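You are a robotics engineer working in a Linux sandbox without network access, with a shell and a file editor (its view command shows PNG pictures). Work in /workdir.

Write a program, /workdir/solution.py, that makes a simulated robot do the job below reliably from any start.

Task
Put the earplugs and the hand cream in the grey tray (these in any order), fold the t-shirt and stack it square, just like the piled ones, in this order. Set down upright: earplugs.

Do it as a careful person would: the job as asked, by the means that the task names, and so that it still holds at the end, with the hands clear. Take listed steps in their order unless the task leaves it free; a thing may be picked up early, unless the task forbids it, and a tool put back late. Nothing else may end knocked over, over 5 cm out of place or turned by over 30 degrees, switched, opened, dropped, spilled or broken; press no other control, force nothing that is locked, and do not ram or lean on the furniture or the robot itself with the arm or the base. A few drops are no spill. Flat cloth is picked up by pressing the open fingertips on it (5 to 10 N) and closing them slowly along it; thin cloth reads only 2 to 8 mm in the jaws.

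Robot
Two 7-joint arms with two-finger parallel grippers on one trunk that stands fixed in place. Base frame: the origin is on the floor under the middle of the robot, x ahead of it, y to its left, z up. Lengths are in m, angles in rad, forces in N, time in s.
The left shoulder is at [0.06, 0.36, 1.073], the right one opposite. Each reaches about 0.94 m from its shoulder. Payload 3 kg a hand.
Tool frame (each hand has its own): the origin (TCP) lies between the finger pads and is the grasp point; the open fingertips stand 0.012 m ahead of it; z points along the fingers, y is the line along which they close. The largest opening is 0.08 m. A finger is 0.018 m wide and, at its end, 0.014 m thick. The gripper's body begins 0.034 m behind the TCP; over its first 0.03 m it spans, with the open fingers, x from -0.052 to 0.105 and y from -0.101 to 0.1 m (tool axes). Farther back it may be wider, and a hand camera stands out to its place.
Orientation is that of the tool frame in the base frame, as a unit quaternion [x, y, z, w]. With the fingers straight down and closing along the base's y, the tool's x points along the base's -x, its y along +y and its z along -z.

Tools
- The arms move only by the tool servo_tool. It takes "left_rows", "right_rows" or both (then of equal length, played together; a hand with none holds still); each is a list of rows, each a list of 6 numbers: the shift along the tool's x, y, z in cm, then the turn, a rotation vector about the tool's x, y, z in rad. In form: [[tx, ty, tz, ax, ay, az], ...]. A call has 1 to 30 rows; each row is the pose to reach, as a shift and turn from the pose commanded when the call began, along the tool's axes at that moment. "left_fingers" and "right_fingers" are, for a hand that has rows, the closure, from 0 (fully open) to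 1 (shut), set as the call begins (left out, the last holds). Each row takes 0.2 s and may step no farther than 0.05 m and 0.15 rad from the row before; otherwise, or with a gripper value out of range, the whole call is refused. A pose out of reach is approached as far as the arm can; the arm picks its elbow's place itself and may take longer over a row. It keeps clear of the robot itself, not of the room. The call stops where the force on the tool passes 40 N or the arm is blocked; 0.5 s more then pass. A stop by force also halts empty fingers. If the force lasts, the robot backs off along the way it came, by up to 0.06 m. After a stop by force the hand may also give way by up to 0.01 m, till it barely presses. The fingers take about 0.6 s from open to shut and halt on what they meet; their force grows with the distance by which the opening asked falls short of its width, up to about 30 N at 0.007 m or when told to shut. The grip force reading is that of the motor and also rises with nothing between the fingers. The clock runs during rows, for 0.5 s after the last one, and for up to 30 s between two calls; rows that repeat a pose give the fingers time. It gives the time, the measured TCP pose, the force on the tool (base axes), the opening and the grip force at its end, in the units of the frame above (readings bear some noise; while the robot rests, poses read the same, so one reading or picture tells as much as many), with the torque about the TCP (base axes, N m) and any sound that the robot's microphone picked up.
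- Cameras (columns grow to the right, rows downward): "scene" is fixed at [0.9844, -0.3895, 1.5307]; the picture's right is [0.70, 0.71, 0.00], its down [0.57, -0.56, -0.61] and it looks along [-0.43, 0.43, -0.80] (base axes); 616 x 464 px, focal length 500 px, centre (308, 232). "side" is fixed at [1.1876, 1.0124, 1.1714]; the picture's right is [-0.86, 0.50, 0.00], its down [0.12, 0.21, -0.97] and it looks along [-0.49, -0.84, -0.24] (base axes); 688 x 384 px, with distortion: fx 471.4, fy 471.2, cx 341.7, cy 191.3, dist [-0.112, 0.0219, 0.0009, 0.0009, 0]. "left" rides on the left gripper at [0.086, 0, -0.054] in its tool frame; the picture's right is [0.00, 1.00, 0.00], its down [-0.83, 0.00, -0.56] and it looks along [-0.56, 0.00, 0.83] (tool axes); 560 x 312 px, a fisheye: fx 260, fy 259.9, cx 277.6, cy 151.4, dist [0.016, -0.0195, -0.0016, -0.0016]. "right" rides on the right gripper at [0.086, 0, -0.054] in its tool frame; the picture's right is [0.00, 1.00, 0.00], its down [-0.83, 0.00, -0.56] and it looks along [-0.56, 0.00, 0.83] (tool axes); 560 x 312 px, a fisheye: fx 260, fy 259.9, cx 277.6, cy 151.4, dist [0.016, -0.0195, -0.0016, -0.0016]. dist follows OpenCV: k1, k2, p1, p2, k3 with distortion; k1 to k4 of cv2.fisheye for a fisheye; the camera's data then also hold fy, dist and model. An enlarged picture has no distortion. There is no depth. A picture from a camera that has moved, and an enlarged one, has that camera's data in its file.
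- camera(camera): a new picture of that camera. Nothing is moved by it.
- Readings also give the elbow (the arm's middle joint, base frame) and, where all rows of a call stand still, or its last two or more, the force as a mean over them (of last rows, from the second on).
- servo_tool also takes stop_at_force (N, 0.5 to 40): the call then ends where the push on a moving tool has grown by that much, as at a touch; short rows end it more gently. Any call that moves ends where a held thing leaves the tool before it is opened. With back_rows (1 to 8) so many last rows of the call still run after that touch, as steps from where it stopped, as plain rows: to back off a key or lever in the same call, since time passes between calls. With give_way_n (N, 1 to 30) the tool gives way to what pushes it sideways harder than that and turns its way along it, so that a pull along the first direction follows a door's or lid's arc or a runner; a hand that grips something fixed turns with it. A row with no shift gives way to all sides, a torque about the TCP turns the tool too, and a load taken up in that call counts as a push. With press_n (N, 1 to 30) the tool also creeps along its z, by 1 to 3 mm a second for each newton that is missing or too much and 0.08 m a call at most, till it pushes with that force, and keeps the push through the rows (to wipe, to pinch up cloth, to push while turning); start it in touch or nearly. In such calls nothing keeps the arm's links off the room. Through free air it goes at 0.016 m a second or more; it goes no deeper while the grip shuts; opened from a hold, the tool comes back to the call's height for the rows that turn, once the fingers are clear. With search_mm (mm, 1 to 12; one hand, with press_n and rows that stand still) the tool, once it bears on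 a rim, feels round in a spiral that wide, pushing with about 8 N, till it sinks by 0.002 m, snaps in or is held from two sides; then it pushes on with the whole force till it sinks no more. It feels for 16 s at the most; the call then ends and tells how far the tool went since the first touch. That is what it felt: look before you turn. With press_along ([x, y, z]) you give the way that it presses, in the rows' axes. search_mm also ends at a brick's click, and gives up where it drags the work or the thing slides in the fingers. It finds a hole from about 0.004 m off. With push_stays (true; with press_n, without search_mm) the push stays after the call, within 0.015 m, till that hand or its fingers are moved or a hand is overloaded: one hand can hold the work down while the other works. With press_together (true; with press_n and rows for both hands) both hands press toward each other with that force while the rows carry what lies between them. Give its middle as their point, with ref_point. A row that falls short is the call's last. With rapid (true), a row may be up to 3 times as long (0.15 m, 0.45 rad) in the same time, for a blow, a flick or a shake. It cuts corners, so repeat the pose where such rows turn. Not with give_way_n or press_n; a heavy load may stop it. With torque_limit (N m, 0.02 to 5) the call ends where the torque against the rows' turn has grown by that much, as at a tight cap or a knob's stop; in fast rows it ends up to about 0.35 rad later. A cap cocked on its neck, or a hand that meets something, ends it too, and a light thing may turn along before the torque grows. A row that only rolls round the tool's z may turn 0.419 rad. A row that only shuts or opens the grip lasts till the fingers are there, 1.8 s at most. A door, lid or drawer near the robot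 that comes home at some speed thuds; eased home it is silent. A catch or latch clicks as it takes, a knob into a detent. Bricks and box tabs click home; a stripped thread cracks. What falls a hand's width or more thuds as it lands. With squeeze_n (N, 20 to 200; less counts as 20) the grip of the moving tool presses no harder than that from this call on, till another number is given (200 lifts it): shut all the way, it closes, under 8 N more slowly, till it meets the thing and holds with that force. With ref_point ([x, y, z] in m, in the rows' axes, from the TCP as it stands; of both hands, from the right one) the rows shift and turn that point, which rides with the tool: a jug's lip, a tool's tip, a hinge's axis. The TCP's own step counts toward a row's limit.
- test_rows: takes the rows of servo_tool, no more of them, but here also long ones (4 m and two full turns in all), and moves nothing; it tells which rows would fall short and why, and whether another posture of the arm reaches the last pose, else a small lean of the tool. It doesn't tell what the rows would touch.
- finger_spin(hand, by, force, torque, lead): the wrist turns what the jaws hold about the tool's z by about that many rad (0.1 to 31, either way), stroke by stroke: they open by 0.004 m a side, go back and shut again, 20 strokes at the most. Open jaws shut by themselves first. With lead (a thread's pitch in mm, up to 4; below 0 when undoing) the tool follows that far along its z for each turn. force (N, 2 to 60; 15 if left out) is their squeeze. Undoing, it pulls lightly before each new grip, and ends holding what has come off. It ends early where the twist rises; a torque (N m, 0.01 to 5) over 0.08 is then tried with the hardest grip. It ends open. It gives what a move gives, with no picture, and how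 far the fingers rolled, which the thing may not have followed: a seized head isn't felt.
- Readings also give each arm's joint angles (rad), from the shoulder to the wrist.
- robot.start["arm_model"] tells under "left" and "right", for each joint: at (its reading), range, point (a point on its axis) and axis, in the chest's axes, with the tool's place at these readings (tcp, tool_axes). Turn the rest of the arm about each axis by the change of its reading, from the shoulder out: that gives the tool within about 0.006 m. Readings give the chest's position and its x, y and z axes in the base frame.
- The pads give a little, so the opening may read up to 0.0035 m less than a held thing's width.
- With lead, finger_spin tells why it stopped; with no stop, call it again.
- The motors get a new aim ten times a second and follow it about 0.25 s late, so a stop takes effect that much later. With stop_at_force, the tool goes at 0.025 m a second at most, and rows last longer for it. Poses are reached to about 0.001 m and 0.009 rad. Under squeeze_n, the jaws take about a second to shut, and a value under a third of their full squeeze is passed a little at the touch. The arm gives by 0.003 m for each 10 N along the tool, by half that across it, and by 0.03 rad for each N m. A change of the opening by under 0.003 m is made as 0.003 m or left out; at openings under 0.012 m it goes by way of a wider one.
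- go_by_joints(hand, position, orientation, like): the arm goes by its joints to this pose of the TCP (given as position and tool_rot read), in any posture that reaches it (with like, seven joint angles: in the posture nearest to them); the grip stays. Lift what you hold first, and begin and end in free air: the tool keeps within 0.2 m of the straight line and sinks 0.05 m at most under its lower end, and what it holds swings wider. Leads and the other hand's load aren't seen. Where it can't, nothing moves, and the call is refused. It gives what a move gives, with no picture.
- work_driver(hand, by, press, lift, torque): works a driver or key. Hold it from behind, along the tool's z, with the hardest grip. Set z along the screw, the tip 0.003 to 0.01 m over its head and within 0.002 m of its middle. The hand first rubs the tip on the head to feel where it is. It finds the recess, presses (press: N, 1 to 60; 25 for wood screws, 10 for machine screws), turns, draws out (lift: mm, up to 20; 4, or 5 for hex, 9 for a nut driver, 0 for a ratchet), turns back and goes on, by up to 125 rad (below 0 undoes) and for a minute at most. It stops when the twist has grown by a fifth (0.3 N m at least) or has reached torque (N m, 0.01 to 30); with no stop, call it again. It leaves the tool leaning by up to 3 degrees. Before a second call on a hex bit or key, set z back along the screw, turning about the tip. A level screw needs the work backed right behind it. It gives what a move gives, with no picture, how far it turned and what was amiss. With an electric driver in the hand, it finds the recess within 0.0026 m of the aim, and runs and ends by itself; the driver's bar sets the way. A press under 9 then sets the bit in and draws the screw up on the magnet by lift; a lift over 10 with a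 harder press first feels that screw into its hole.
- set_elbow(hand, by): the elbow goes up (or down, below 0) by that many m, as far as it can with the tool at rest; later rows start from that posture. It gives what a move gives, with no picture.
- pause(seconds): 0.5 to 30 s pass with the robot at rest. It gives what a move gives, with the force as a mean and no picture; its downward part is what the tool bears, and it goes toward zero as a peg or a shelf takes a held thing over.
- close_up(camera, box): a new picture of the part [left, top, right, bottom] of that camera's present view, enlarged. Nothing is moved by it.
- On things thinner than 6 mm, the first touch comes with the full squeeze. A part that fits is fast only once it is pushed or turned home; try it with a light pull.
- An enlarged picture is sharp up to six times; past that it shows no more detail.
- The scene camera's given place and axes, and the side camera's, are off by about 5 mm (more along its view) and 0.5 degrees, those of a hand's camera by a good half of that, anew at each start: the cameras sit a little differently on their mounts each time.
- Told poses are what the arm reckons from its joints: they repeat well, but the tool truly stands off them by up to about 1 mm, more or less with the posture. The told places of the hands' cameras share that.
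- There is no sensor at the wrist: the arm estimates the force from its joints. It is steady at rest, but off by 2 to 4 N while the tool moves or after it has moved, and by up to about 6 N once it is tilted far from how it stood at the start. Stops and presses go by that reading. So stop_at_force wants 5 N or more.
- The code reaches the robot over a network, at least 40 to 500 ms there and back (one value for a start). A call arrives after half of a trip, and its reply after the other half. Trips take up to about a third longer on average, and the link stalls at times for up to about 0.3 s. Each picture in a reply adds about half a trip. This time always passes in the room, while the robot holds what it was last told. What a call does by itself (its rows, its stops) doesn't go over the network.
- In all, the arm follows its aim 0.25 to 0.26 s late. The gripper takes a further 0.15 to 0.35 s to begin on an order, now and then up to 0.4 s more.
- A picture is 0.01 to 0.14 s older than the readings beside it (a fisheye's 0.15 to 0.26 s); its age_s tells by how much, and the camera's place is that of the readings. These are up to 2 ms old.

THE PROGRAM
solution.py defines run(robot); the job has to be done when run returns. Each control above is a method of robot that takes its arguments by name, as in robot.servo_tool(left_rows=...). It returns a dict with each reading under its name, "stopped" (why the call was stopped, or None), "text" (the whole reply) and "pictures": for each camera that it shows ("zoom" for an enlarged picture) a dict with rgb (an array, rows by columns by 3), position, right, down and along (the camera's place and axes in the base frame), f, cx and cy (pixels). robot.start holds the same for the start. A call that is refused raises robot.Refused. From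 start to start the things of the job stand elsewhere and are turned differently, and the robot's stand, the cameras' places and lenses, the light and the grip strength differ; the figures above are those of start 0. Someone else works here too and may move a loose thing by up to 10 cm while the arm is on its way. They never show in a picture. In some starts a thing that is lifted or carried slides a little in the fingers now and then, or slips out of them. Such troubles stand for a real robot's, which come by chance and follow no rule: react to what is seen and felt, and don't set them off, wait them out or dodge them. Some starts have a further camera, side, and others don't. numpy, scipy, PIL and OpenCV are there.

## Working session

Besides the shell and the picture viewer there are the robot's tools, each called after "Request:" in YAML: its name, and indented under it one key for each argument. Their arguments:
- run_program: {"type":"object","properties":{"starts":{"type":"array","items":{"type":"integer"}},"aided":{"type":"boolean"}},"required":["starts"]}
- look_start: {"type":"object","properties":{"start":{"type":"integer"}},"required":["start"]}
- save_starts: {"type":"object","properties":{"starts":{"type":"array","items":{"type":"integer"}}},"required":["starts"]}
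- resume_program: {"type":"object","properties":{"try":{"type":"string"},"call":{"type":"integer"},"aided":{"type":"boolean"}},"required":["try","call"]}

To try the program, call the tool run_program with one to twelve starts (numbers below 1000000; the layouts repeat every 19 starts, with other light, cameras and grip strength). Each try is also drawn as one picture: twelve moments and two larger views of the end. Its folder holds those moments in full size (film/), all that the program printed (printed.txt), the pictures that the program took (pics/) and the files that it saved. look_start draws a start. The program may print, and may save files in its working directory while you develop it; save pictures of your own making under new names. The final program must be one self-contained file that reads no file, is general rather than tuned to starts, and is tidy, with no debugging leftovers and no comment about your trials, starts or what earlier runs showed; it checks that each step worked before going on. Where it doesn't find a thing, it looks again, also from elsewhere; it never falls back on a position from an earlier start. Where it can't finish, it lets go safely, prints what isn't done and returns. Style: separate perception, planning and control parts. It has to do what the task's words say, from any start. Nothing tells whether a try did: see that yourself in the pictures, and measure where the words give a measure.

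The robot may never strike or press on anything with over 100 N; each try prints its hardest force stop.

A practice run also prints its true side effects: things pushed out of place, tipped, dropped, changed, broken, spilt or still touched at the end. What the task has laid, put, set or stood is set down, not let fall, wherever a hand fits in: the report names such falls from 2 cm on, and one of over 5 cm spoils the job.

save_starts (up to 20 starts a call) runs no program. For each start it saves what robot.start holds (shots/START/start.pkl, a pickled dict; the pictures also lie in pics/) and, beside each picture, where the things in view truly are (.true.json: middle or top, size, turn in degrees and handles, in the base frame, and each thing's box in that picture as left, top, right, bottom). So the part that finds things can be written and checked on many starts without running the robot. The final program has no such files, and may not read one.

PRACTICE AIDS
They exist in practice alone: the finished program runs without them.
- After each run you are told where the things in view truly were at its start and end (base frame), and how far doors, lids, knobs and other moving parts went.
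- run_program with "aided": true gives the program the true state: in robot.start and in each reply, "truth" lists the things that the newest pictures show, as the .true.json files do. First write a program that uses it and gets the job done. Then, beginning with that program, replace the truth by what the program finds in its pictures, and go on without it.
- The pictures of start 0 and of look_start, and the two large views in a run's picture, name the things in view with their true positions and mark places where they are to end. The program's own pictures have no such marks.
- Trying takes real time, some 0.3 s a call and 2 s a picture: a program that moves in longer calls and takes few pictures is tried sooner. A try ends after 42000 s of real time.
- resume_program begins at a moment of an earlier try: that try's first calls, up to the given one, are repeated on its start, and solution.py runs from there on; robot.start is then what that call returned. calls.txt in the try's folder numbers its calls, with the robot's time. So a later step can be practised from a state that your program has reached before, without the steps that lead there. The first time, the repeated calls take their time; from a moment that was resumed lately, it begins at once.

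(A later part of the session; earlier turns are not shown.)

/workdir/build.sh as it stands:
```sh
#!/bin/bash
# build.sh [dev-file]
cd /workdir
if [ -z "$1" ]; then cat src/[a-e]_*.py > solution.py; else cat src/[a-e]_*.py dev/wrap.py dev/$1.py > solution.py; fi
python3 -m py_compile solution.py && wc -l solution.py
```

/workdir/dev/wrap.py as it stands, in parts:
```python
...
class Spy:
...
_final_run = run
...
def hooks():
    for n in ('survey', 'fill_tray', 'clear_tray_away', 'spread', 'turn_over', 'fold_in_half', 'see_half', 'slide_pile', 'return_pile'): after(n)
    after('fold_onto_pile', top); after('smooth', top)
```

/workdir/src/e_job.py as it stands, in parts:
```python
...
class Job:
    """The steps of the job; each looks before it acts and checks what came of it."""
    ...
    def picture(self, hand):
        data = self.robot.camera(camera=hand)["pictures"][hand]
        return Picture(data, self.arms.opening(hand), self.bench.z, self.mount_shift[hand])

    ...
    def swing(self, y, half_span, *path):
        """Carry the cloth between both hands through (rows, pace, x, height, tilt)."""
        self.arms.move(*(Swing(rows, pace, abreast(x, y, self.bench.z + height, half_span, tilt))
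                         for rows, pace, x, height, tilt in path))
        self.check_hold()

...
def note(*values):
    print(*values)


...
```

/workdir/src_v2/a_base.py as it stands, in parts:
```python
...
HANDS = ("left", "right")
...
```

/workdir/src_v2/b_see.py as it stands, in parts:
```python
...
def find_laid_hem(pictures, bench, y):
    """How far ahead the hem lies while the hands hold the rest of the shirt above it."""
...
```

View /workdir/v/o.png

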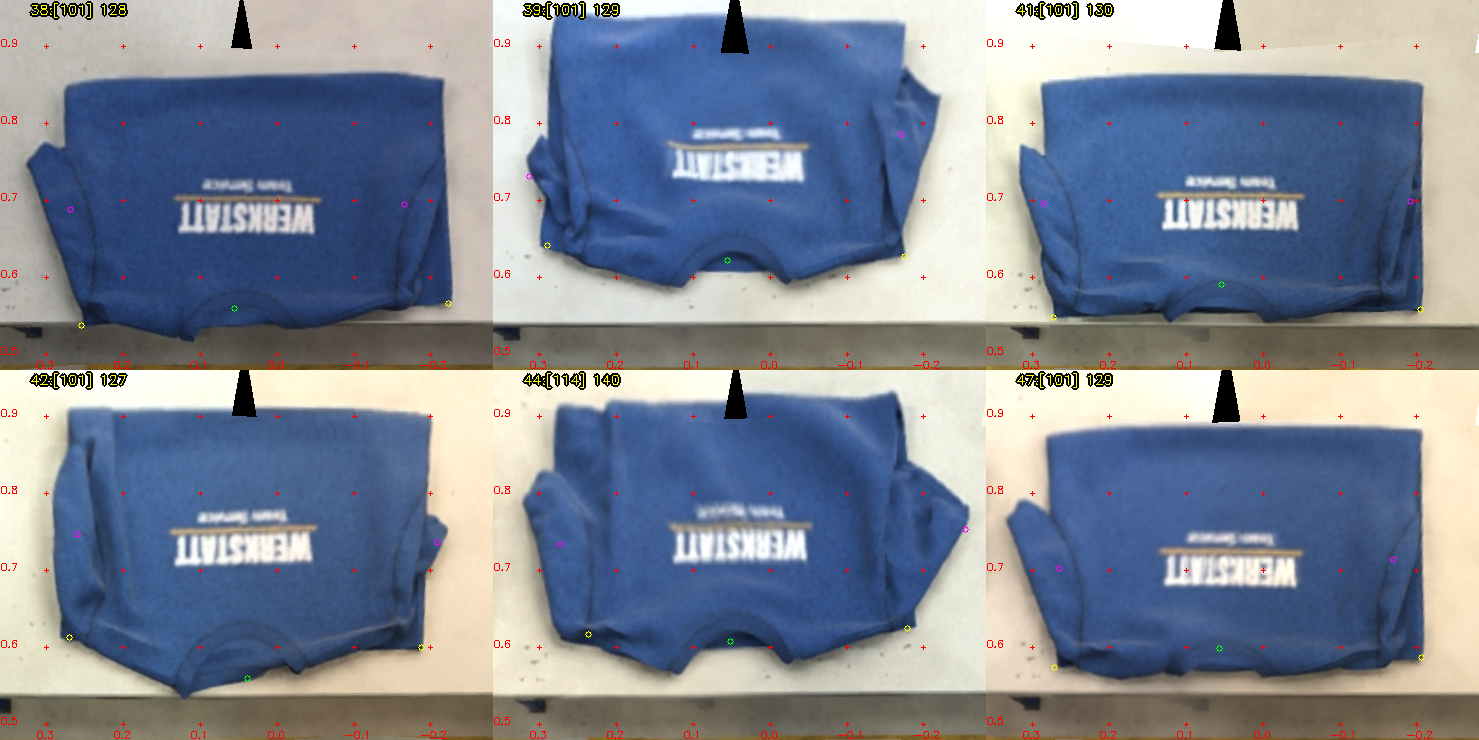

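```bash
cd /workdir && cp -r src src_v3 && cat > dev/r_var.py <<'EOF'
import os as _os
def dev(robot):
    global SHOULDER_HALF_SPAN
    s = int(_os.getcwd().split('start')[-1]); v = s % 4
    SHOULDER_HALF_SPAN = (0.18, 0.21)[v % 2]
    note('variant', v, SHOULDER_HALF_SPAN)
    if v >= 2:
        def lay_lower_half(self, half_span, drag_height):
            y, clear = self.shirt_y, self.bench.front - 0.06
            self.swing(y, half_span, (7, "start", 0.62, 0.36, 10), (7, "stop", 0.58, 0.70, 40))
            self.swing(y, half_span, (3, "soft", clear, 0.66, 35), (6, "soft", clear, 0.22, 10), (8, "soft", 0.87, 0.20, 30),
                       (5, "soft", 0.87, drag_height, 40))
            self.swing(y, half_span, (4, "soft", 0.895, 0.28, 35), (7, "soft", 0.70, 0.16, 0))
            return find_laid_hem([self.picture(hand) for hand in HANDS], self.bench, y)
        Job.lay_lower_half = lay_lower_half
    hooks()
    _final_run(Spy(robot))
EOF
./build.sh r_var
```

```text
1344 solution.py
```

Request:
run_program:
  starts: [48,49,50,51,52,53,54,55,56,57,58,59]
  aided: true

```text
start 48: the program ran to its end; ended at 279 s after 150 calls; force stops 0; side effects: none; picture: runs/039_start48/film.png
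truly, at the start (base frame, m): earplugs middle [0.613, 0.059, 0.763], turned 1.0 degrees; grey tray top [0.754, 0.183, 0.744], turned -96.0 degrees; hand cream middle [0.765, 0.05, 0.755], turned 58.0 degrees; work t-shirt middle [0.79, -0.291, 0.757], its own corners (two of the hem, then the upper outer ends) [[0.758, -0.438, 0.742], [0.78, -0.432, 0.741], [0.596, -0.231, 0.741], [0.687, -0.324, 0.746]], the middle of its top edge [0.854, -0.038, 0.746], 32% lying open; grey tray middle [0.754, 0.183, 0.752], turned -96.0 degrees
truly, at the end (base frame, m): earplugs middle [0.787, 0.172, 0.767], turned -6.0 degrees; grey tray top [0.749, 0.178, 0.744], turned -96.0 degrees; hand cream middle [0.725, 0.184, 0.759], turned 52.0 degrees; work t-shirt middle [0.792, -0.704, 0.794], its own corners (two of the hem, then the upper outer ends) [[0.847, -0.755, 0.797], [0.892, -0.771, 0.796], [0.843, -0.653, 0.795], [0.881, -0.746, 0.787]], the middle of its top edge [0.985, -0.755, 0.781], 29% lying open; grey tray middle [0.749, 0.178, 0.752], turned -96.0 degrees; folded work t-shirt middle [0.809, -0.701, 0.769], turned -98.0 degrees; folded work t-shirt middle [0.814, -0.713, 0.749], turned -100.0 degrees

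start 49: the program ran to its end; ended at 327 s after 154 calls; force stops 0; side effects: none; picture: runs/039_start49/film.png
truly, at the start (base frame, m): earplugs middle [0.61, 0.093, 0.763], turned 175.0 degrees; grey tray top [0.767, 0.255, 0.744], turned -93.0 degrees; hand cream middle [0.782, 0.097, 0.755], turned -66.0 degrees; work t-shirt middle [0.79, -0.241, 0.757], its own corners (two of the hem, then the upper outer ends) [[0.758, -0.388, 0.742], [0.78, -0.382, 0.741], [0.596, -0.181, 0.741], [0.687, -0.274, 0.746]], the middle of its top edge [0.854, 0.012, 0.746], 32% lying open; grey tray middle [0.767, 0.255, 0.752], turned -93.0 degrees
truly, at the end (base frame, m): earplugs middle [0.81, 0.254, 0.767], turned 171.0 degrees; grey tray top [0.766, 0.254, 0.744], turned -93.0 degrees; hand cream middle [0.75, 0.258, 0.759], turned -68.0 degrees; work t-shirt middle [0.75, -0.619, 0.79], its own corners (two of the hem, then the upper outer ends) [[0.775, -0.681, 0.785], [0.646, -0.547, 0.778], [0.85, -0.597, 0.801], [0.834, -0.694, 0.782]], the middle of its top edge [0.963, -0.61, 0.781], 27% lying open; grey tray middle [0.766, 0.254, 0.752], turned -93.0 degrees; folded work t-shirt middle [0.846, -0.635, 0.769], turned -91.0 degrees

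start 50: the program ran to its end; ended at 351 s after 163 calls; force stops 0; side effects: none; picture: runs/039_start50/film.png
truly, at the start (base frame, m): earplugs middle [0.597, 0.07, 0.763], turned -34.0 degrees; grey tray top [0.658, 0.227, 0.744], turned -78.0 degrees; hand cream middle [0.678, 0.067, 0.755], turned 160.0 degrees; work t-shirt middle [0.79, -0.241, 0.757], its own corners (two of the hem, then the upper outer ends) [[0.758, -0.388, 0.742], [0.78, -0.382, 0.741], [0.596, -0.181, 0.741], [0.687, -0.274, 0.746]], the middle of its top edge [0.854, 0.012, 0.746], 32% lying open; grey tray middle [0.658, 0.227, 0.752], turned -78.0 degrees
truly, at the end (base frame, m): earplugs middle [0.698, 0.233, 0.767], turned -38.0 degrees; grey tray top [0.657, 0.224, 0.744], turned -78.0 degrees; hand cream middle [0.638, 0.219, 0.759], turned 127.0 degrees; work t-shirt middle [0.825, -0.604, 0.793], its own corners (two of the hem, then the upper outer ends) [[0.916, -0.636, 0.784], [0.929, -0.651, 0.787], [0.885, -0.57, 0.797], [0.896, -0.66, 0.78]], the middle of its top edge [1.021, -0.624, 0.781], 28% lying open; grey tray middle [0.657, 0.224, 0.752], turned -78.0 degrees; folded work t-shirt middle [0.844, -0.596, 0.769], turned -91.0 degrees

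start 51: the program ran to its end; ended at 358 s after 161 calls; force stops 0; side effects: none; picture: runs/039_start51/film.png
truly, at the start (base frame, m): earplugs middle [0.586, 0.101, 0.763], turned -82.0 degrees; grey tray top [0.814, 0.237, 0.744], turned -72.0 degrees; hand cream middle [0.797, 0.098, 0.755], turned 12.0 degrees; work t-shirt middle [0.79, -0.241, 0.757], its own corners (two of the hem, then the upper outer ends) [[0.758, -0.388, 0.742], [0.78, -0.382, 0.741], [0.596, -0.181, 0.741], [0.687, -0.274, 0.746]], the middle of its top edge [0.854, 0.012, 0.746], 32% lying open; grey tray middle [0.814, 0.237, 0.752], turned -72.0 degrees
truly, at the end (base frame, m): earplugs middle [0.849, 0.25, 0.767], turned -79.0 degrees; grey tray top [0.813, 0.236, 0.744], turned -73.0 degrees; hand cream middle [0.792, 0.232, 0.759], turned 13.0 degrees; work t-shirt middle [0.798, -0.666, 0.793], its own corners (two of the hem, then the upper outer ends) [[0.921, -0.703, 0.782], [0.91, -0.746, 0.781], [0.847, -0.62, 0.798], [0.897, -0.709, 0.78]], the middle of its top edge [0.924, -0.706, 0.794], 27% lying open; grey tray middle [0.813, 0.236, 0.752], turned -73.0 degrees; folded work t-shirt middle [0.808, -0.663, 0.769], turned -103.0 degrees; folded work t-shirt middle [0.811, -0.668, 0.749], turned -106.0 degrees

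start 52: the program ran to its end; ended at 325 s after 168 calls; force stops 0; side effects: none; picture: runs/039_start52/film.png
truly, at the start (base frame, m): earplugs middle [0.6, 0.01, 0.763], turned 109.0 degrees; grey tray top [0.784, 0.215, 0.744], turned -112.0 degrees; hand cream middle [0.687, 0.074, 0.755], turned -47.0 degrees; work t-shirt middle [0.79, -0.291, 0.757], its own corners (two of the hem, then the upper outer ends) [[0.758, -0.438, 0.742], [0.78, -0.432, 0.741], [0.596, -0.231, 0.741], [0.687, -0.324, 0.746]], the middle of its top edge [0.854, -0.038, 0.746], 32% lying open; grey tray middle [0.784, 0.215, 0.752], turned -112.0 degrees
truly, at the end (base frame, m): earplugs middle [0.809, 0.183, 0.767], turned 102.0 degrees; grey tray top [0.778, 0.205, 0.744], turned -112.0 degrees; hand cream middle [0.754, 0.207, 0.759], turned -54.0 degrees; work t-shirt middle [0.777, -0.7, 0.796], its own corners (two of the hem, then the upper outer ends) [[0.782, -0.787, 0.781], [0.695, -0.625, 0.805], [0.83, -0.641, 0.785], [0.886, -0.747, 0.78]], the middle of its top edge [0.989, -0.73, 0.781], 27% lying open; grey tray middle [0.778, 0.205, 0.752], turned -112.0 degrees; folded work t-shirt middle [0.821, -0.703, 0.769], turned -91.0 degrees; folded work t-shirt middle [0.827, -0.713, 0.749], turned -94.0 degrees

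start 53: the program ran to its end; ended at 370 s after 181 calls; force stops 0; side effects: none; picture: runs/039_start53/film.png
truly, at the start (base frame, m): earplugs middle [0.6, 0.183, 0.763], turned -35.0 degrees; grey tray top [0.792, 0.315, 0.744], turned -79.0 degrees; hand cream middle [0.726, 0.167, 0.755], turned 162.0 degrees; work t-shirt middle [0.79, -0.191, 0.757], its own corners (two of the hem, then the upper outer ends) [[0.758, -0.338, 0.742], [0.78, -0.332, 0.741], [0.596, -0.131, 0.741], [0.687, -0.224, 0.746]], the middle of its top edge [0.854, 0.062, 0.746], 32% lying open; grey tray middle [0.792, 0.315, 0.752], turned -79.0 degrees
truly, at the end (base frame, m): earplugs middle [0.804, 0.465, 0.767], turned -52.0 degrees; grey tray top [0.765, 0.467, 0.744], turned -90.0 degrees; hand cream middle [0.744, 0.468, 0.759], turned 146.0 degrees; work t-shirt middle [0.71, -0.557, 0.785], its own corners (two of the hem, then the upper outer ends) [[0.699, -0.623, 0.783], [0.658, -0.488, 0.793], [0.825, -0.517, 0.792], [0.804, -0.611, 0.78]], the middle of its top edge [0.919, -0.555, 0.781], 27% lying open; folded work t-shirt middle [0.822, -0.571, 0.769], turned -93.0 degrees
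<run_path>.Trouble: the pile could not be put back

start 54: the program ran to its end; ended at 319 s after 157 calls; force stops 0; side effects: none; picture: runs/039_start54/film.png
truly, at the start (base frame, m): earplugs middle [0.603, 0.159, 0.763], turned -19.0 degrees; grey tray top [0.76, 0.27, 0.744], turned -86.0 degrees; hand cream middle [0.683, 0.085, 0.755], turned 10.0 degrees; work t-shirt middle [0.79, -0.241, 0.757], its own corners (two of the hem, then the upper outer ends) [[0.758, -0.388, 0.742], [0.78, -0.382, 0.741], [0.596, -0.181, 0.741], [0.687, -0.274, 0.746]], the middle of its top edge [0.854, 0.012, 0.746], 32% lying open; grey tray middle [0.76, 0.27, 0.752], turned -86.0 degrees
truly, at the end (base frame, m): earplugs middle [0.797, 0.267, 0.767], turned -13.0 degrees; grey tray top [0.757, 0.265, 0.744], turned -86.0 degrees; hand cream middle [0.737, 0.262, 0.759], turned 15.0 degrees; work t-shirt middle [0.826, -0.666, 0.79], its own corners (two of the hem, then the upper outer ends) [[0.968, -0.668, 0.781], [0.92, -0.744, 0.784], [0.866, -0.621, 0.788], [0.909, -0.721, 0.78]], the middle of its top edge [1.005, -0.711, 0.78], 29% lying open; grey tray middle [0.757, 0.265, 0.752], turned -86.0 degrees; folded work t-shirt middle [0.826, -0.655, 0.769], turned -98.0 degrees; folded work t-shirt middle [0.831, -0.666, 0.749], turned -101.0 degrees

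start 55: the program ran to its end; ended at 375 s after 159 calls; force stops 0; side effects: none; picture: runs/039_start55/film.png
truly, at the start (base frame, m): earplugs middle [0.635, 0.217, 0.763], turned -117.0 degrees; grey tray top [0.752, 0.375, 0.744], turned -68.0 degrees; hand cream middle [0.735, 0.216, 0.755], turned 11.0 degrees; work t-shirt middle [0.79, -0.141, 0.757], its own corners (two of the hem, then the upper outer ends) [[0.758, -0.288, 0.742], [0.78, -0.282, 0.741], [0.596, -0.081, 0.741], [0.687, -0.174, 0.746]], the middle of its top edge [0.854, 0.112, 0.746], 32% lying open; grey tray middle [0.752, 0.375, 0.752], turned -68.0 degrees
truly, at the end (base frame, m): earplugs middle [0.788, 0.389, 0.767], turned -111.0 degrees; grey tray top [0.752, 0.373, 0.744], turned -68.0 degrees; hand cream middle [0.731, 0.367, 0.759], turned 3.0 degrees; work t-shirt middle [0.761, -0.52, 0.793], its own corners (two of the hem, then the upper outer ends) [[0.843, -0.57, 0.782], [0.88, -0.544, 0.784], [0.801, -0.458, 0.792], [0.876, -0.548, 0.78]], the middle of its top edge [0.957, -0.532, 0.781], 28% lying open; grey tray middle [0.752, 0.373, 0.752], turned -68.0 degrees; folded work t-shirt middle [0.806, -0.518, 0.769], turned -92.0 degrees; folded work t-shirt middle [0.812, -0.529, 0.749], turned -95.0 degrees

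start 56: the program ran to its end; ended at 309 s after 167 calls; force stops 0; side effects: tee pile was pushed out of place; picture: runs/039_start56/film.png
truly, at the start (base frame, m): earplugs middle [0.61, 0.075, 0.763], turned -83.0 degrees; grey tray top [0.771, 0.18, 0.744], turned -99.0 degrees; hand cream middle [0.618, -0.027, 0.755], turned 0.0 degrees; work t-shirt middle [0.79, -0.291, 0.757], its own corners (two of the hem, then the upper outer ends) [[0.758, -0.438, 0.742], [0.78, -0.432, 0.741], [0.596, -0.231, 0.741], [0.687, -0.324, 0.746]], the middle of its top edge [0.854, -0.038, 0.746], 32% lying open; grey tray middle [0.771, 0.18, 0.752], turned -99.0 degrees
truly, at the end (base frame, m): earplugs middle [0.807, 0.168, 0.767], turned -77.0 degrees; grey tray top [0.771, 0.176, 0.744], turned -99.0 degrees; hand cream middle [0.752, 0.179, 0.759], turned 7.0 degrees; work t-shirt middle [0.749, -0.684, 0.794], its own corners (two of the hem, then the upper outer ends) [[0.854, -0.703, 0.782], [0.868, -0.728, 0.782], [0.801, -0.629, 0.79], [0.831, -0.719, 0.78]], the middle of its top edge [0.933, -0.696, 0.781], 25% lying open; grey tray middle [0.771, 0.176, 0.752], turned -99.0 degrees; folded work t-shirt middle [0.785, -0.658, 0.769], turned -104.0 degrees

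start 57: the program ran to its end; ended at 237 s after 126 calls; force stops 0; side effects: tee pile was pushed out of place; work tee is still touched; picture: runs/039_start57/film.png
truly, at the start (base frame, m): earplugs middle [0.654, -0.022, 0.763], turned -98.0 degrees; grey tray top [0.703, 0.239, 0.744], turned -80.0 degrees; hand cream middle [0.748, 0.084, 0.755], turned -23.0 degrees; work t-shirt middle [0.79, -0.241, 0.757], its own corners (two of the hem, then the upper outer ends) [[0.758, -0.388, 0.742], [0.78, -0.382, 0.741], [0.596, -0.181, 0.741], [0.687, -0.274, 0.746]], the middle of its top edge [0.854, 0.012, 0.746], 32% lying open; grey tray middle [0.703, 0.239, 0.752], turned -80.0 degrees
truly, at the end (base frame, m): earplugs middle [0.739, 0.465, 0.767], turned -56.0 degrees; grey tray top [0.698, 0.468, 0.744], turned -90.0 degrees; hand cream middle [0.676, 0.465, 0.759], turned -39.0 degrees; work t-shirt middle [0.716, 0.042, 0.747], its own corners (two of the hem, then the upper outer ends) [[0.583, -0.17, 0.742], [0.584, 0.259, 0.742], [0.67, 0.374, 0.747], [0.685, -0.208, 0.741]], the middle of its top edge [0.585, 0.065, 0.747], 48% lying open; grey tray middle [0.698, 0.468, 0.752], turned -90.0 degrees
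<run_path>.Trouble: the right hand did not get where it should

start 58: the program ran to its end; ended at 318 s after 161 calls; force stops 0; side effects: none; picture: runs/039_start58/film.png
truly, at the start (base frame, m): earplugs middle [0.695, 0.133, 0.763], turned 73.0 degrees; grey tray top [0.749, 0.291, 0.744], turned -111.0 degrees; hand cream middle [0.826, 0.143, 0.755], turned -92.0 degrees; work t-shirt middle [0.79, -0.191, 0.757], its own corners (two of the hem, then the upper outer ends) [[0.758, -0.338, 0.742], [0.78, -0.332, 0.741], [0.596, -0.131, 0.741], [0.687, -0.224, 0.746]], the middle of its top edge [0.854, 0.062, 0.746], 32% lying open; grey tray middle [0.749, 0.291, 0.752], turned -111.0 degrees
truly, at the end (base frame, m): earplugs middle [0.783, 0.272, 0.767], turned 66.0 degrees; grey tray top [0.744, 0.283, 0.744], turned -112.0 degrees; hand cream middle [0.726, 0.287, 0.759], turned -129.0 degrees; work t-shirt middle [0.801, -0.567, 0.795], its own corners (two of the hem, then the upper outer ends) [[0.747, -0.676, 0.781], [0.756, -0.54, 0.79], [0.88, -0.512, 0.786], [0.923, -0.636, 0.78]], the middle of its top edge [1.025, -0.607, 0.781], 29% lying open; grey tray middle [0.744, 0.283, 0.752], turned -112.0 degrees; folded work t-shirt middle [0.85, -0.573, 0.769], turned -92.0 degrees

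start 59: the program ran to its end; ended at 329 s after 175 calls; force stops 0; side effects: tee pile was pushed out of place; picture: runs/039_start59/film.png
truly, at the start (base frame, m): earplugs middle [0.732, 0.127, 0.763], turned -65.0 degrees; grey tray top [0.722, 0.231, 0.744], turned -95.0 degrees; hand cream middle [0.617, -0.009, 0.755], turned -104.0 degrees; work t-shirt middle [0.79, -0.241, 0.757], its own corners (two of the hem, then the upper outer ends) [[0.758, -0.388, 0.742], [0.78, -0.382, 0.741], [0.596, -0.181, 0.741], [0.687, -0.274, 0.746]], the middle of its top edge [0.854, 0.012, 0.746], 32% lying open; grey tray middle [0.722, 0.231, 0.752], turned -95.0 degrees
truly, at the end (base frame, m): earplugs middle [0.754, 0.222, 0.767], turned 5.0 degrees; grey tray top [0.717, 0.228, 0.744], turned -96.0 degrees; hand cream middle [0.696, 0.23, 0.759], turned -110.0 degrees; work t-shirt middle [0.719, -0.66, 0.782], its own corners (two of the hem, then the upper outer ends) [[0.644, -0.747, 0.742], [0.634, -0.641, 0.741], [0.794, -0.58, 0.784], [0.879, -0.71, 0.78]], the middle of its top edge [0.943, -0.639, 0.781], 28% lying open; grey tray middle [0.717, 0.228, 0.752], turned -96.0 degrees; folded work t-shirt middle [0.849, -0.659, 0.769], turned -84.0 degrees
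```

```bash
cd /workdir; X=0.48,0.96 Y=-0.28,0.36 R=0.0016 C=4 G=1.3 python3 dev/views.py 039 48,49,50,51,52,53,54,55,56,57,58,59 see_half; for s in 48 52 56 49 53 57 50 54 58 51 55 59; do echo "== $s"; grep -E "# (hem [0-9]|variant|ends)" runs/039_start$s/log.txt | tr '\n' ' ' | cut -c1-260; echo; done
```

```text
== 48
   # variant 0 0.18    # hem 0.558 inset 0.0808 height 0.4082 

== 52
   # variant 0 0.18    # hem 0.588 inset 0.084 height 0.4043    # hem 0.578 inset 0.084 height 0.3955 

== 56
   # variant 0 0.18    # hem 0.568 inset 0.0849 height 0.4031 

== 49
   # variant 1 0.21    # hem 0.572 inset 0.0973 height 0.3876 

== 53
   # variant 1 0.21    # hem 0.52 inset 0.0997 height 0.3846    # hem 0.584 inset 0.0997 height 0.3984    # hem 0.52 inset 0.0997 height 0.3921 

== 57
   # variant 1 0.21    # hem 0.516 inset 0.0934 height 0.3924    # hem 0.576 inset 0.0934 height 0.4062 

== 50
   # variant 2 0.18    # hem 0.594 inset 0.079 height 0.4105    # hem 0.584 inset 0.079 height 0.4011    # hem 0.565 inset 0.079 height 0.3949 

== 54
   # variant 2 0.18    # hem 0.602 inset 0.0816 height 0.4073    # hem 0.578 inset 0.0816 height 0.3948 

== 58
   # variant 2 0.18    # hem 0.604 inset 0.085 height 0.403    # hem 0.586 inset 0.085 height 0.3899    # hem 0.518 inset 0.085 height 0.3824 

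== 51
   # variant 3 0.21    # hem 0.596 inset 0.0985 height 0.3861    # hem 0.582 inset 0.0985 height 0.3748    # hem 0.57 inset 0.0985 height 0.368 

== 55
   # variant 3 0.21    # hem 0.596 inset 0.0947 height 0.3908    # hem 0.572 inset 0.0947 height 0.3802 

== 59
   # variant 3 0.21    # hem 0.588 inset 0.097 height 0.388    # hem 0.52 inset 0.097 height 0.3805    # hem 0.592 inset 0.097 height 0.3942 
```

View /workdir/v/o.png

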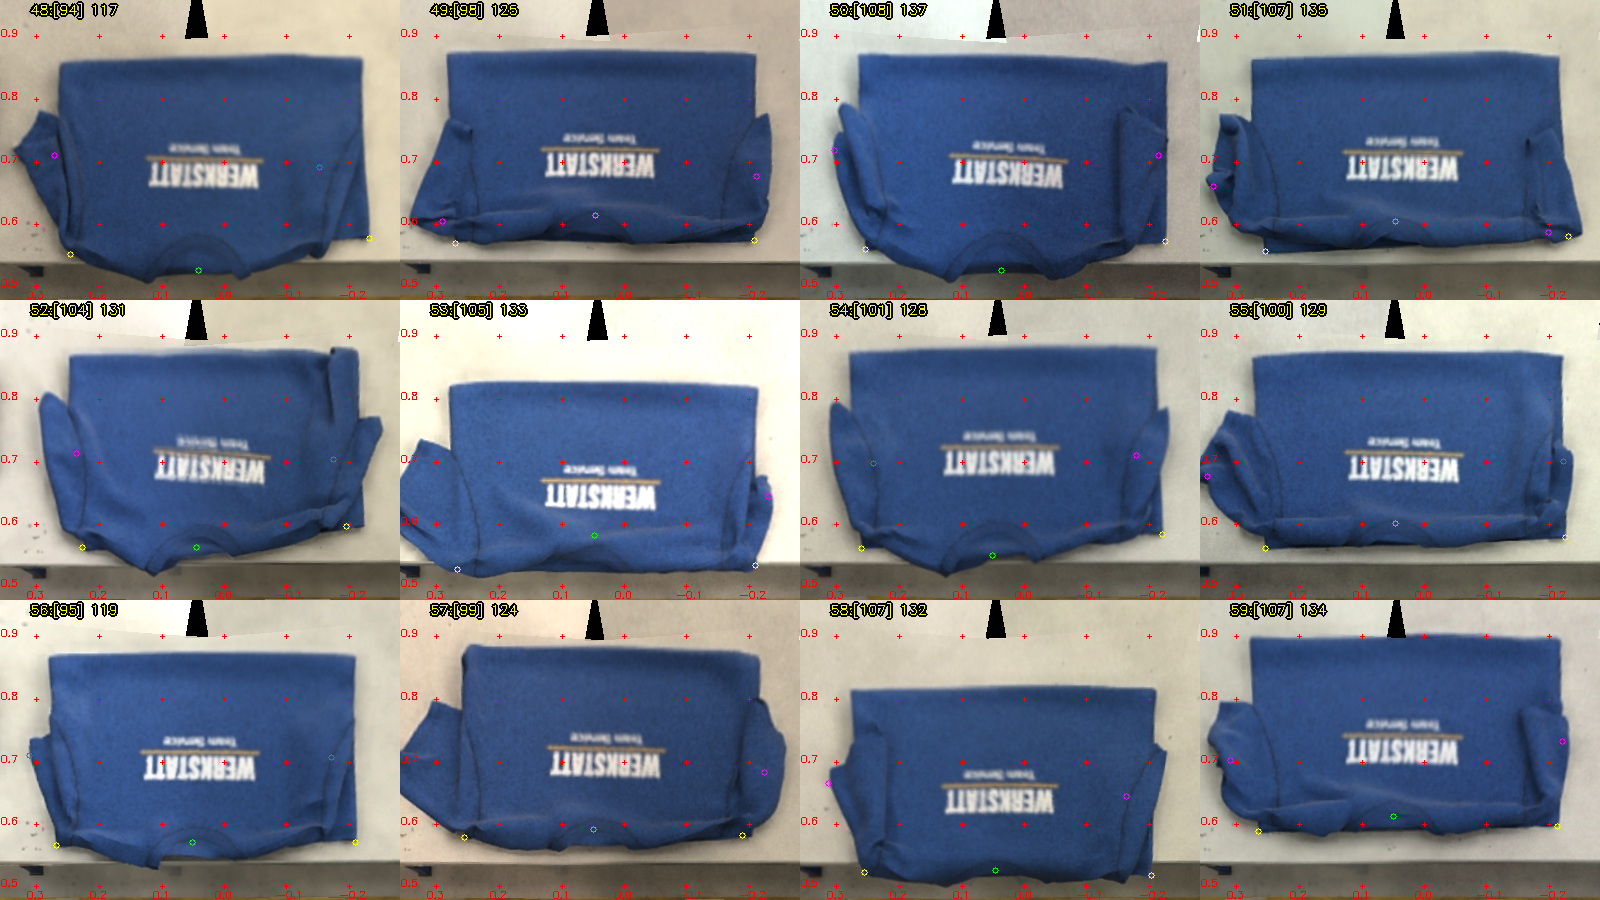

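```bash
cd /workdir && A=0.28 R=0.0014 C=4 G=1.1 python3 dev/views.py 039 48,49,50,51,52,53,54,55,56,57,58,59 "top,0.80" 0; cp v/o.png v/o1.png; A=0.28 R=0.0014 C=4 G=1.1 python3 dev/views.py 039 48,49,50,51,52,53,54,55,56,57,58,59 "return_pile,0.80" -1; ls -la --time-style=full-iso runs/039_start*/film.png | awk '{print $7,$9}'
```

```text
00:00:00.000000000 runs/039_start48/film.png
00:00:00.000000000 runs/039_start49/film.png
00:00:00.000000000 runs/039_start50/film.png
00:00:00.000000000 runs/039_start51/film.png
00:00:00.000000000 runs/039_start52/film.png
00:00:00.000000000 runs/039_start53/film.png
00:00:00.000000000 runs/039_start54/film.png
00:00:00.000000000 runs/039_start55/film.png
00:00:00.000000000 runs/039_start56/film.png
00:00:00.000000000 runs/039_start57/film.png
00:00:00.000000000 runs/039_start58/film.png
00:00:00.000000000 runs/039_start59/film.png
```

View /workdir/v/o1.png

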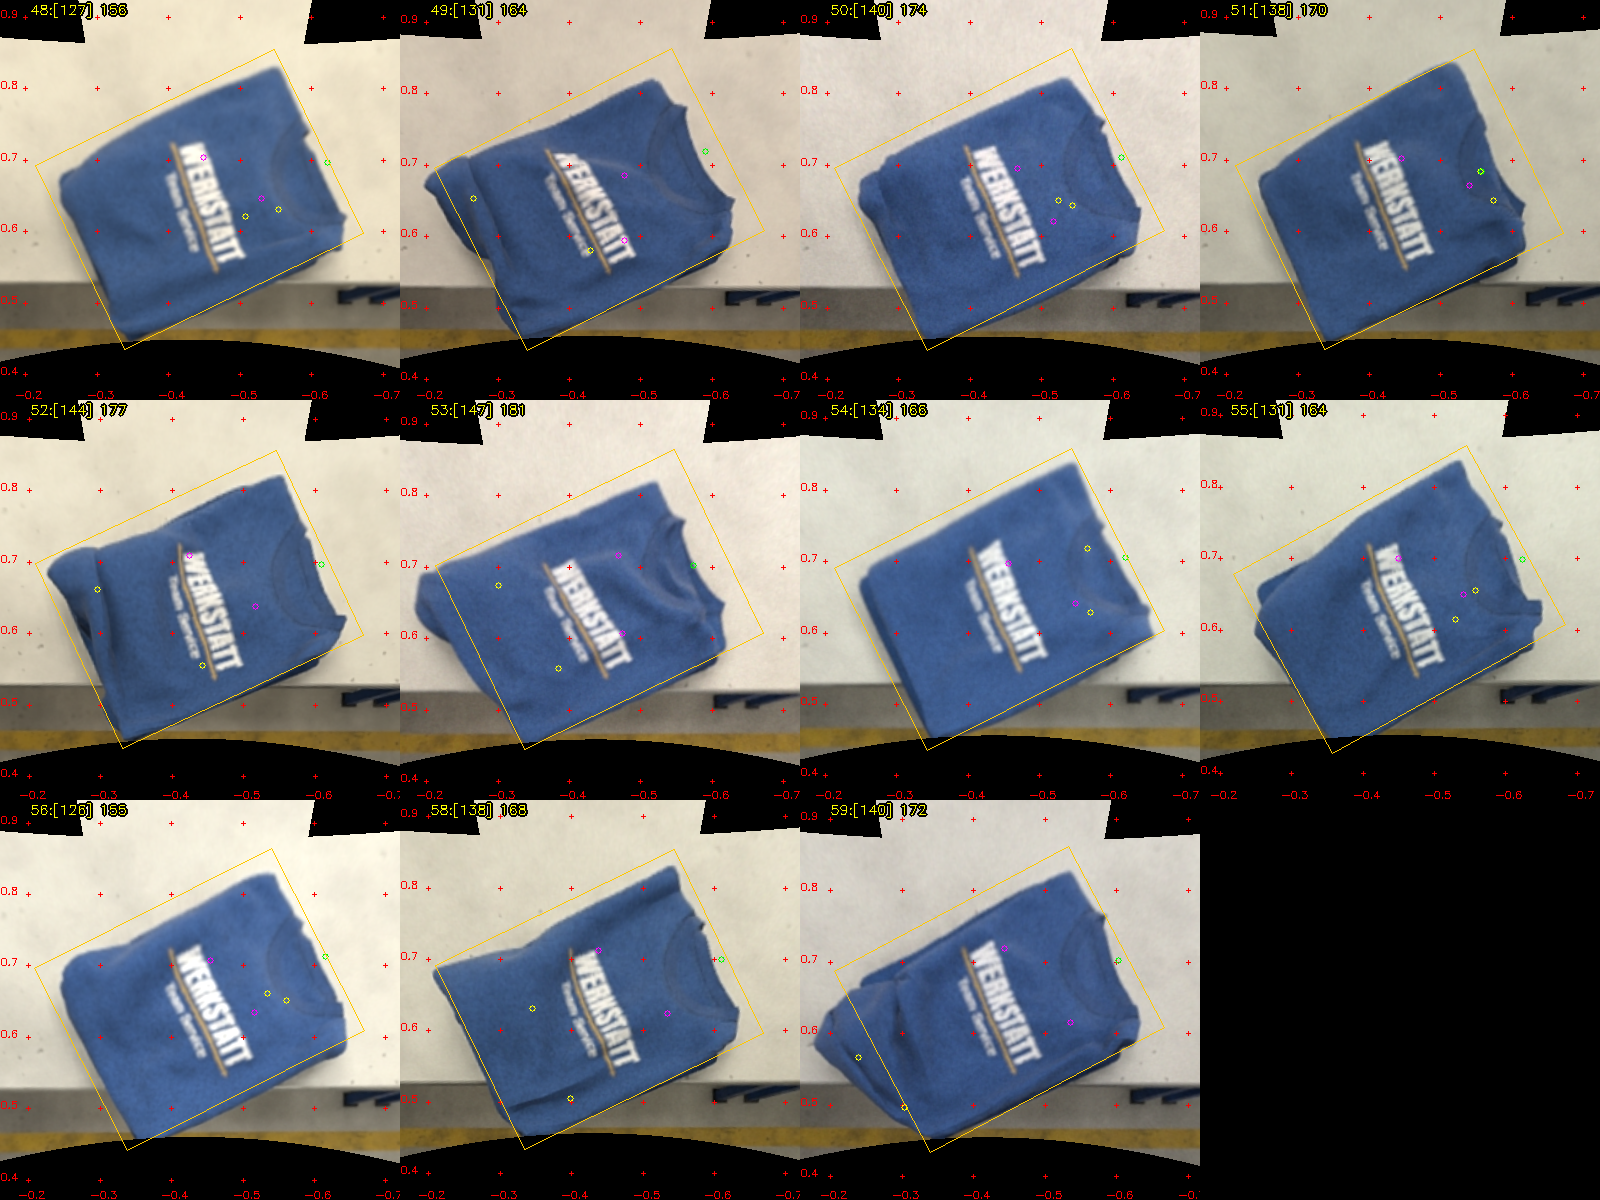

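View /workdir/v/o.png

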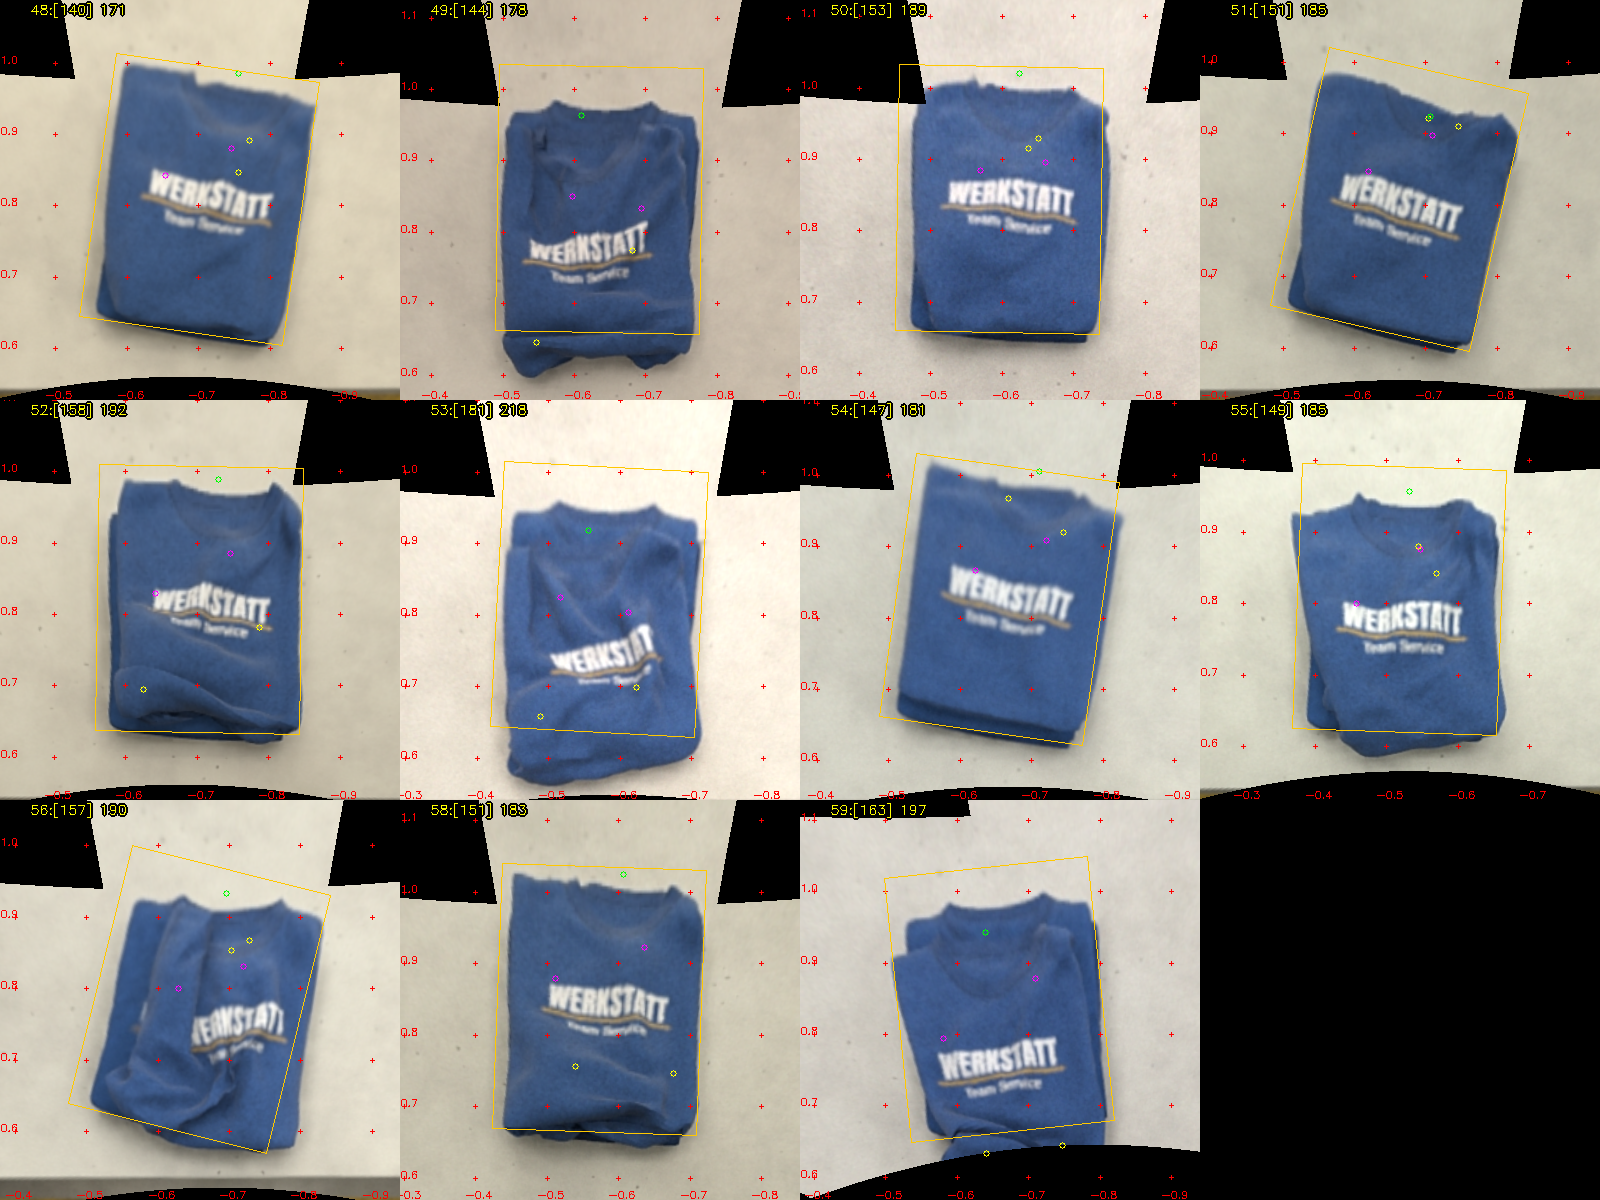

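```bash
cd /workdir && for s in 48 50 51 54 55 56 49 52 53 58 59 57; do echo "== $s"; grep -E "# half" runs/039_start$s/log.txt | sed 's/np.float64//g; s/Place(centre=array//g' | cut -c1-170; sed -n '/STATE fold_in_half/,$p' runs/039_start$s/log.txt | grep -m1 "T hem" | cut -c1-130;  grep -E "set_fingers<pinch<pinch" runs/039_start$s/log.txt | tail -n +4 | sed 's/ w=[0-9]*//; s/ q[-0-9.,]*//g; s/set_fingers<pinch<pinch//' | cut -c1-140; done
```

```text
== 48
   # half ([0.508, 0.045]), angle=0) ([0.69 , 0.033]), angle=(0.2717806255723776)) [(0.16932999080724567), (0.18285893325820954)]
      T hem 0.578,-0.232,0.742 0.552,0.246,0.742 cuff 0.711,0.272,0.765 0.691,-0.152,0.750 neck 0.527,0.041,0.715 top 0.771 C 0.86
[85]  1 t=148.5 | l 0.683,0.171,0.754 F1,1,10 o4.2 g15 | r 0.722,-0.184,0.755 F2,2,8 o4.0 g39
[118]  1 t=211.2 | l 0.837,0.167,0.758 F1,0,9 o4.2 g15 | r 0.580,0.167,0.759 F2,1,10 o4.2 g39
== 50
   # half ([0.515, 0.045]), angle=0) ([0.693, 0.025]), angle=(-2.0240227586543247)) [(0.16958850296529748), (0.17596219716944136)]
      T hem 0.573,-0.225,0.742 0.560,0.254,0.742 cuff 0.718,0.304,0.755 0.711,-0.215,0.745 neck 0.527,0.037,0.714 top 0.777 C 0.84
[87]  1 t=173.3 | l 0.675,0.203,0.755 F2,-0,8 o4.1 g21 | r 0.686,-0.155,0.755 F-1,0,9 o3.3 g20
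[131]  1 t=276.3 | l 0.845,0.153,0.758 F-3,0,10 o7.8 g21 | r 0.593,0.164,0.758 F2,-1,9 o5.9 g7
== 51
   # half ([0.52 , 0.045]), angle=0) ([0.701, 0.036]), angle=(0.881473530970498)) [(0.16507125234603892), (0.17307125234603893)]
      T hem 0.581,-0.230,0.742 0.556,0.254,0.743 cuff 0.660,0.337,0.773 0.588,-0.199,0.761 neck 0.605,0.046,0.746 top 0.784 C 0.86
[86]  1 t=180.6 | l 0.700,0.205,0.754 F1,0,8 o3.6 g22 | r 0.732,-0.213,0.755 F2,-2,10 o4.5 g22
[129]  1 t=281.6 | l 0.842,0.173,0.758 F-0,1,9 o7.8 g12 | r 0.591,0.170,0.758 F1,-1,10 o8.4 g10
== 54
   # half ([0.528, 0.045]), angle=0) ([0.709, 0.041]), angle=(0.440736765485249)) [(0.16860494899749767), (0.17260494899749768)]
      T hem 0.584,-0.221,0.742 0.562,0.261,0.742 cuff 0.697,0.242,0.745 0.711,-0.180,0.751 neck 0.551,0.052,0.742 top 0.774 C 0.87
[85]  1 t=166.3 | l 0.687,0.166,0.755 F-2,1,10 o4.6 g9 | r 0.717,-0.190,0.755 F-1,-3,9 o4.4 g31
[125]  1 t=244.6 | l 0.854,0.175,0.758 F-3,1,10 o5.0 g31 | r 0.600,0.175,0.758 F2,-2,9 o7.0 g22
== 55
   # half ([0.522, 0.045]), angle=0) ([0.701, 0.033]), angle=(-0.7344706909855724)) [(0.17016215690141281), (0.17682654148738292)]
      T hem 0.579,-0.226,0.742 0.562,0.255,0.742 cuff 0.677,0.347,0.767 0.701,-0.222,0.765 neck 0.601,0.047,0.746 top 0.78 C 0.863
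[85]  1 t=195.2 | l 0.693,0.242,0.754 F-0,0,8 o3.8 g13 | r 0.708,-0.177,0.755 F-1,0,9 o4.2 g14
[122]  1 t=286.4 | l 0.850,0.165,0.758 F-2,-1,8 o6.0 g19 | r 0.597,0.170,0.759 F2,-0,10 o6.0 g12
== 56
   # half ([0.518, 0.045]), angle=0) ([0.702, 0.04 ]), angle=(0.0)) [(0.17016544055938732), (0.17016544055938732)]
      T hem 0.572,-0.209,0.742 0.566,0.269,0.742 cuff 0.711,0.312,0.745 0.707,-0.171,0.753 neck 0.571,0.051,0.748 top 0.776 C 0.86
[86]  1 t=158.8 | l 0.681,0.197,0.755 F1,0,10 o4.2 g12 | r 0.688,-0.162,0.754 F2,0,9 o3.9 g12
[117]  1 t=216.1 | l 0.847,0.174,0.759 F-0,-0,8 o6.7 g23 | r 0.591,0.177,0.758 F0,-1,8 o4.5 g39
== 49
   # half ([0.522, 0.045]), angle=0) ([0.707, 0.039]), angle=(-0.5115323042667961)) [(0.16500054567524364), (0.1696425722969739)]
      T hem 0.574,-0.208,0.742 0.570,0.270,0.742 cuff 0.605,0.292,0.762 0.676,-0.212,0.750 neck 0.614,0.047,0.746 top 0.787 C 0.87
[88]  1 t=182.9 | l 0.722,0.239,0.755 F1,1,9 o4.2 g11 | r 0.698,-0.178,0.755 F-1,-1,9 o3.8 g14
[122]  1 t=254.0 | l 0.850,0.172,0.758 F-3,3,9 o7.3 g27 | r 0.595,0.174,0.760 F-1,-2,9 o5.6 g7
== 52
   # half ([0.528, 0.045]), angle=0) ([0.7  , 0.023]), angle=(-0.5164303918911599)) [(0.16708686031712153), (0.18375770899156835)]
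      T hem 0.597,-0.195,0.742 0.563,0.227,0.741 cuff 0.714,0.236,0.745 0.704,-0.174,0.749 neck 0.563,0.045,0.743 top 0.784 C 0.86
[86]  1 t=167.6 | l 0.674,0.174,0.754 F0,1,9 o3.5 g14 | r 0.713,-0.183,0.754 F0,0,9 o2.1 g40
[91]  1 t=175.4 | r 0.717,-0.174,0.755 F-0,-2,10 o3.4 g40
[135]  1 t=259.4 | l 0.846,0.155,0.758 F-2,0,9 o7.4 g18 | r 0.601,0.159,0.758 F1,-2,9 o4.0 g11
== 53
   # half ([0.47 , 0.045]), angle=0) ([0.656, 0.038]), angle=(-0.8713341555527352)) [(0.16695049280262828), (0.1708584865689064)]
      T hem 0.534,-0.209,0.729 0.528,0.267,0.730 cuff 0.609,0.372,0.756 0.645,-0.230,0.750 neck 0.582,0.048,0.746 top 0.786 C 0.81
[86]  1 t=170.2 | l 0.709,0.202,0.754 F1,-0,9 o4.1 g9 | r 0.732,-0.217,0.754 F1,-0,9 o4.1 g10
[138]  1 t=280.6 | l 0.802,0.170,0.758 F-2,-2,8 o5.9 g28 | r 0.543,0.173,0.760 F3,-1,10 o8.1 g7
== 58
   # half ([0.468, 0.045]), angle=0) ([0.649, 0.04 ]), angle=(0.6611051482278735)) [(0.16477702999115007), (0.17077702999115008)]
      T hem 0.518,-0.203,0.733 0.524,0.256,0.733 cuff 0.665,0.313,0.743 0.645,-0.163,0.745 neck 0.526,0.047,0.678 top 0.774 C 0.81
[86]  1 t=165.2 | l 0.695,0.172,0.754 F-4,1,9 o3.8 g11 | r 0.715,-0.188,0.755 F-2,1,9 o3.8 g13
[129]  1 t=252.5 | l 0.790,0.177,0.758 F-6,4,8 o7.0 g11 | r 0.540,0.175,0.758 F-1,-2,9 o3.8 g11
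== 59
   # half ([0.542, 0.045]), angle=0) ([0.727, 0.036]), angle=(0.440736765485249)) [(0.16895601367950452), (0.17295601367950453)]
      T hem 0.597,-0.213,0.742 0.589,0.265,0.742 cuff 0.703,0.311,0.760 0.733,-0.220,0.750 neck 0.612,0.049,0.746 top 0.781 C 0.88
[86]  1 t=158.4 | l 0.705,0.204,0.755 F1,-2,8 o3.7 g32 | r 0.738,-0.214,0.754 F-1,-0,9 o4.1 g7
[131]  1 t=248.4 | l 0.872,0.171,0.759 F0,2,10 o5.2 g8 | r 0.615,0.170,0.758 F1,1,9 o4.4 g32
== 57
   # half ([0.526, 0.045]), angle=0) ([0.707, 0.03 ]), angle=(-1.1725511446760104)) [(0.1725797389197093), (0.1712228950572963)]
      T hem 0.582,-0.189,0.742 0.579,0.256,0.741 cuff 0.663,0.374,0.746 0.683,-0.224,0.741 neck 0.592,0.049,0.747 top 0.774 C 0.87
[85]  1 t=153.0 | l 0.688,0.203,0.754 F0,2,10 o4.0 g12 | r 0.723,-0.211,0.755 F-4,0,11 o3.5 g41
[124]  1 t=229.8 | l 0.858,0.161,0.758 F-1,1,8 o4.4 g11 | r 0.600,0.167,0.758 F-1,2,10 o3.5 g40
```

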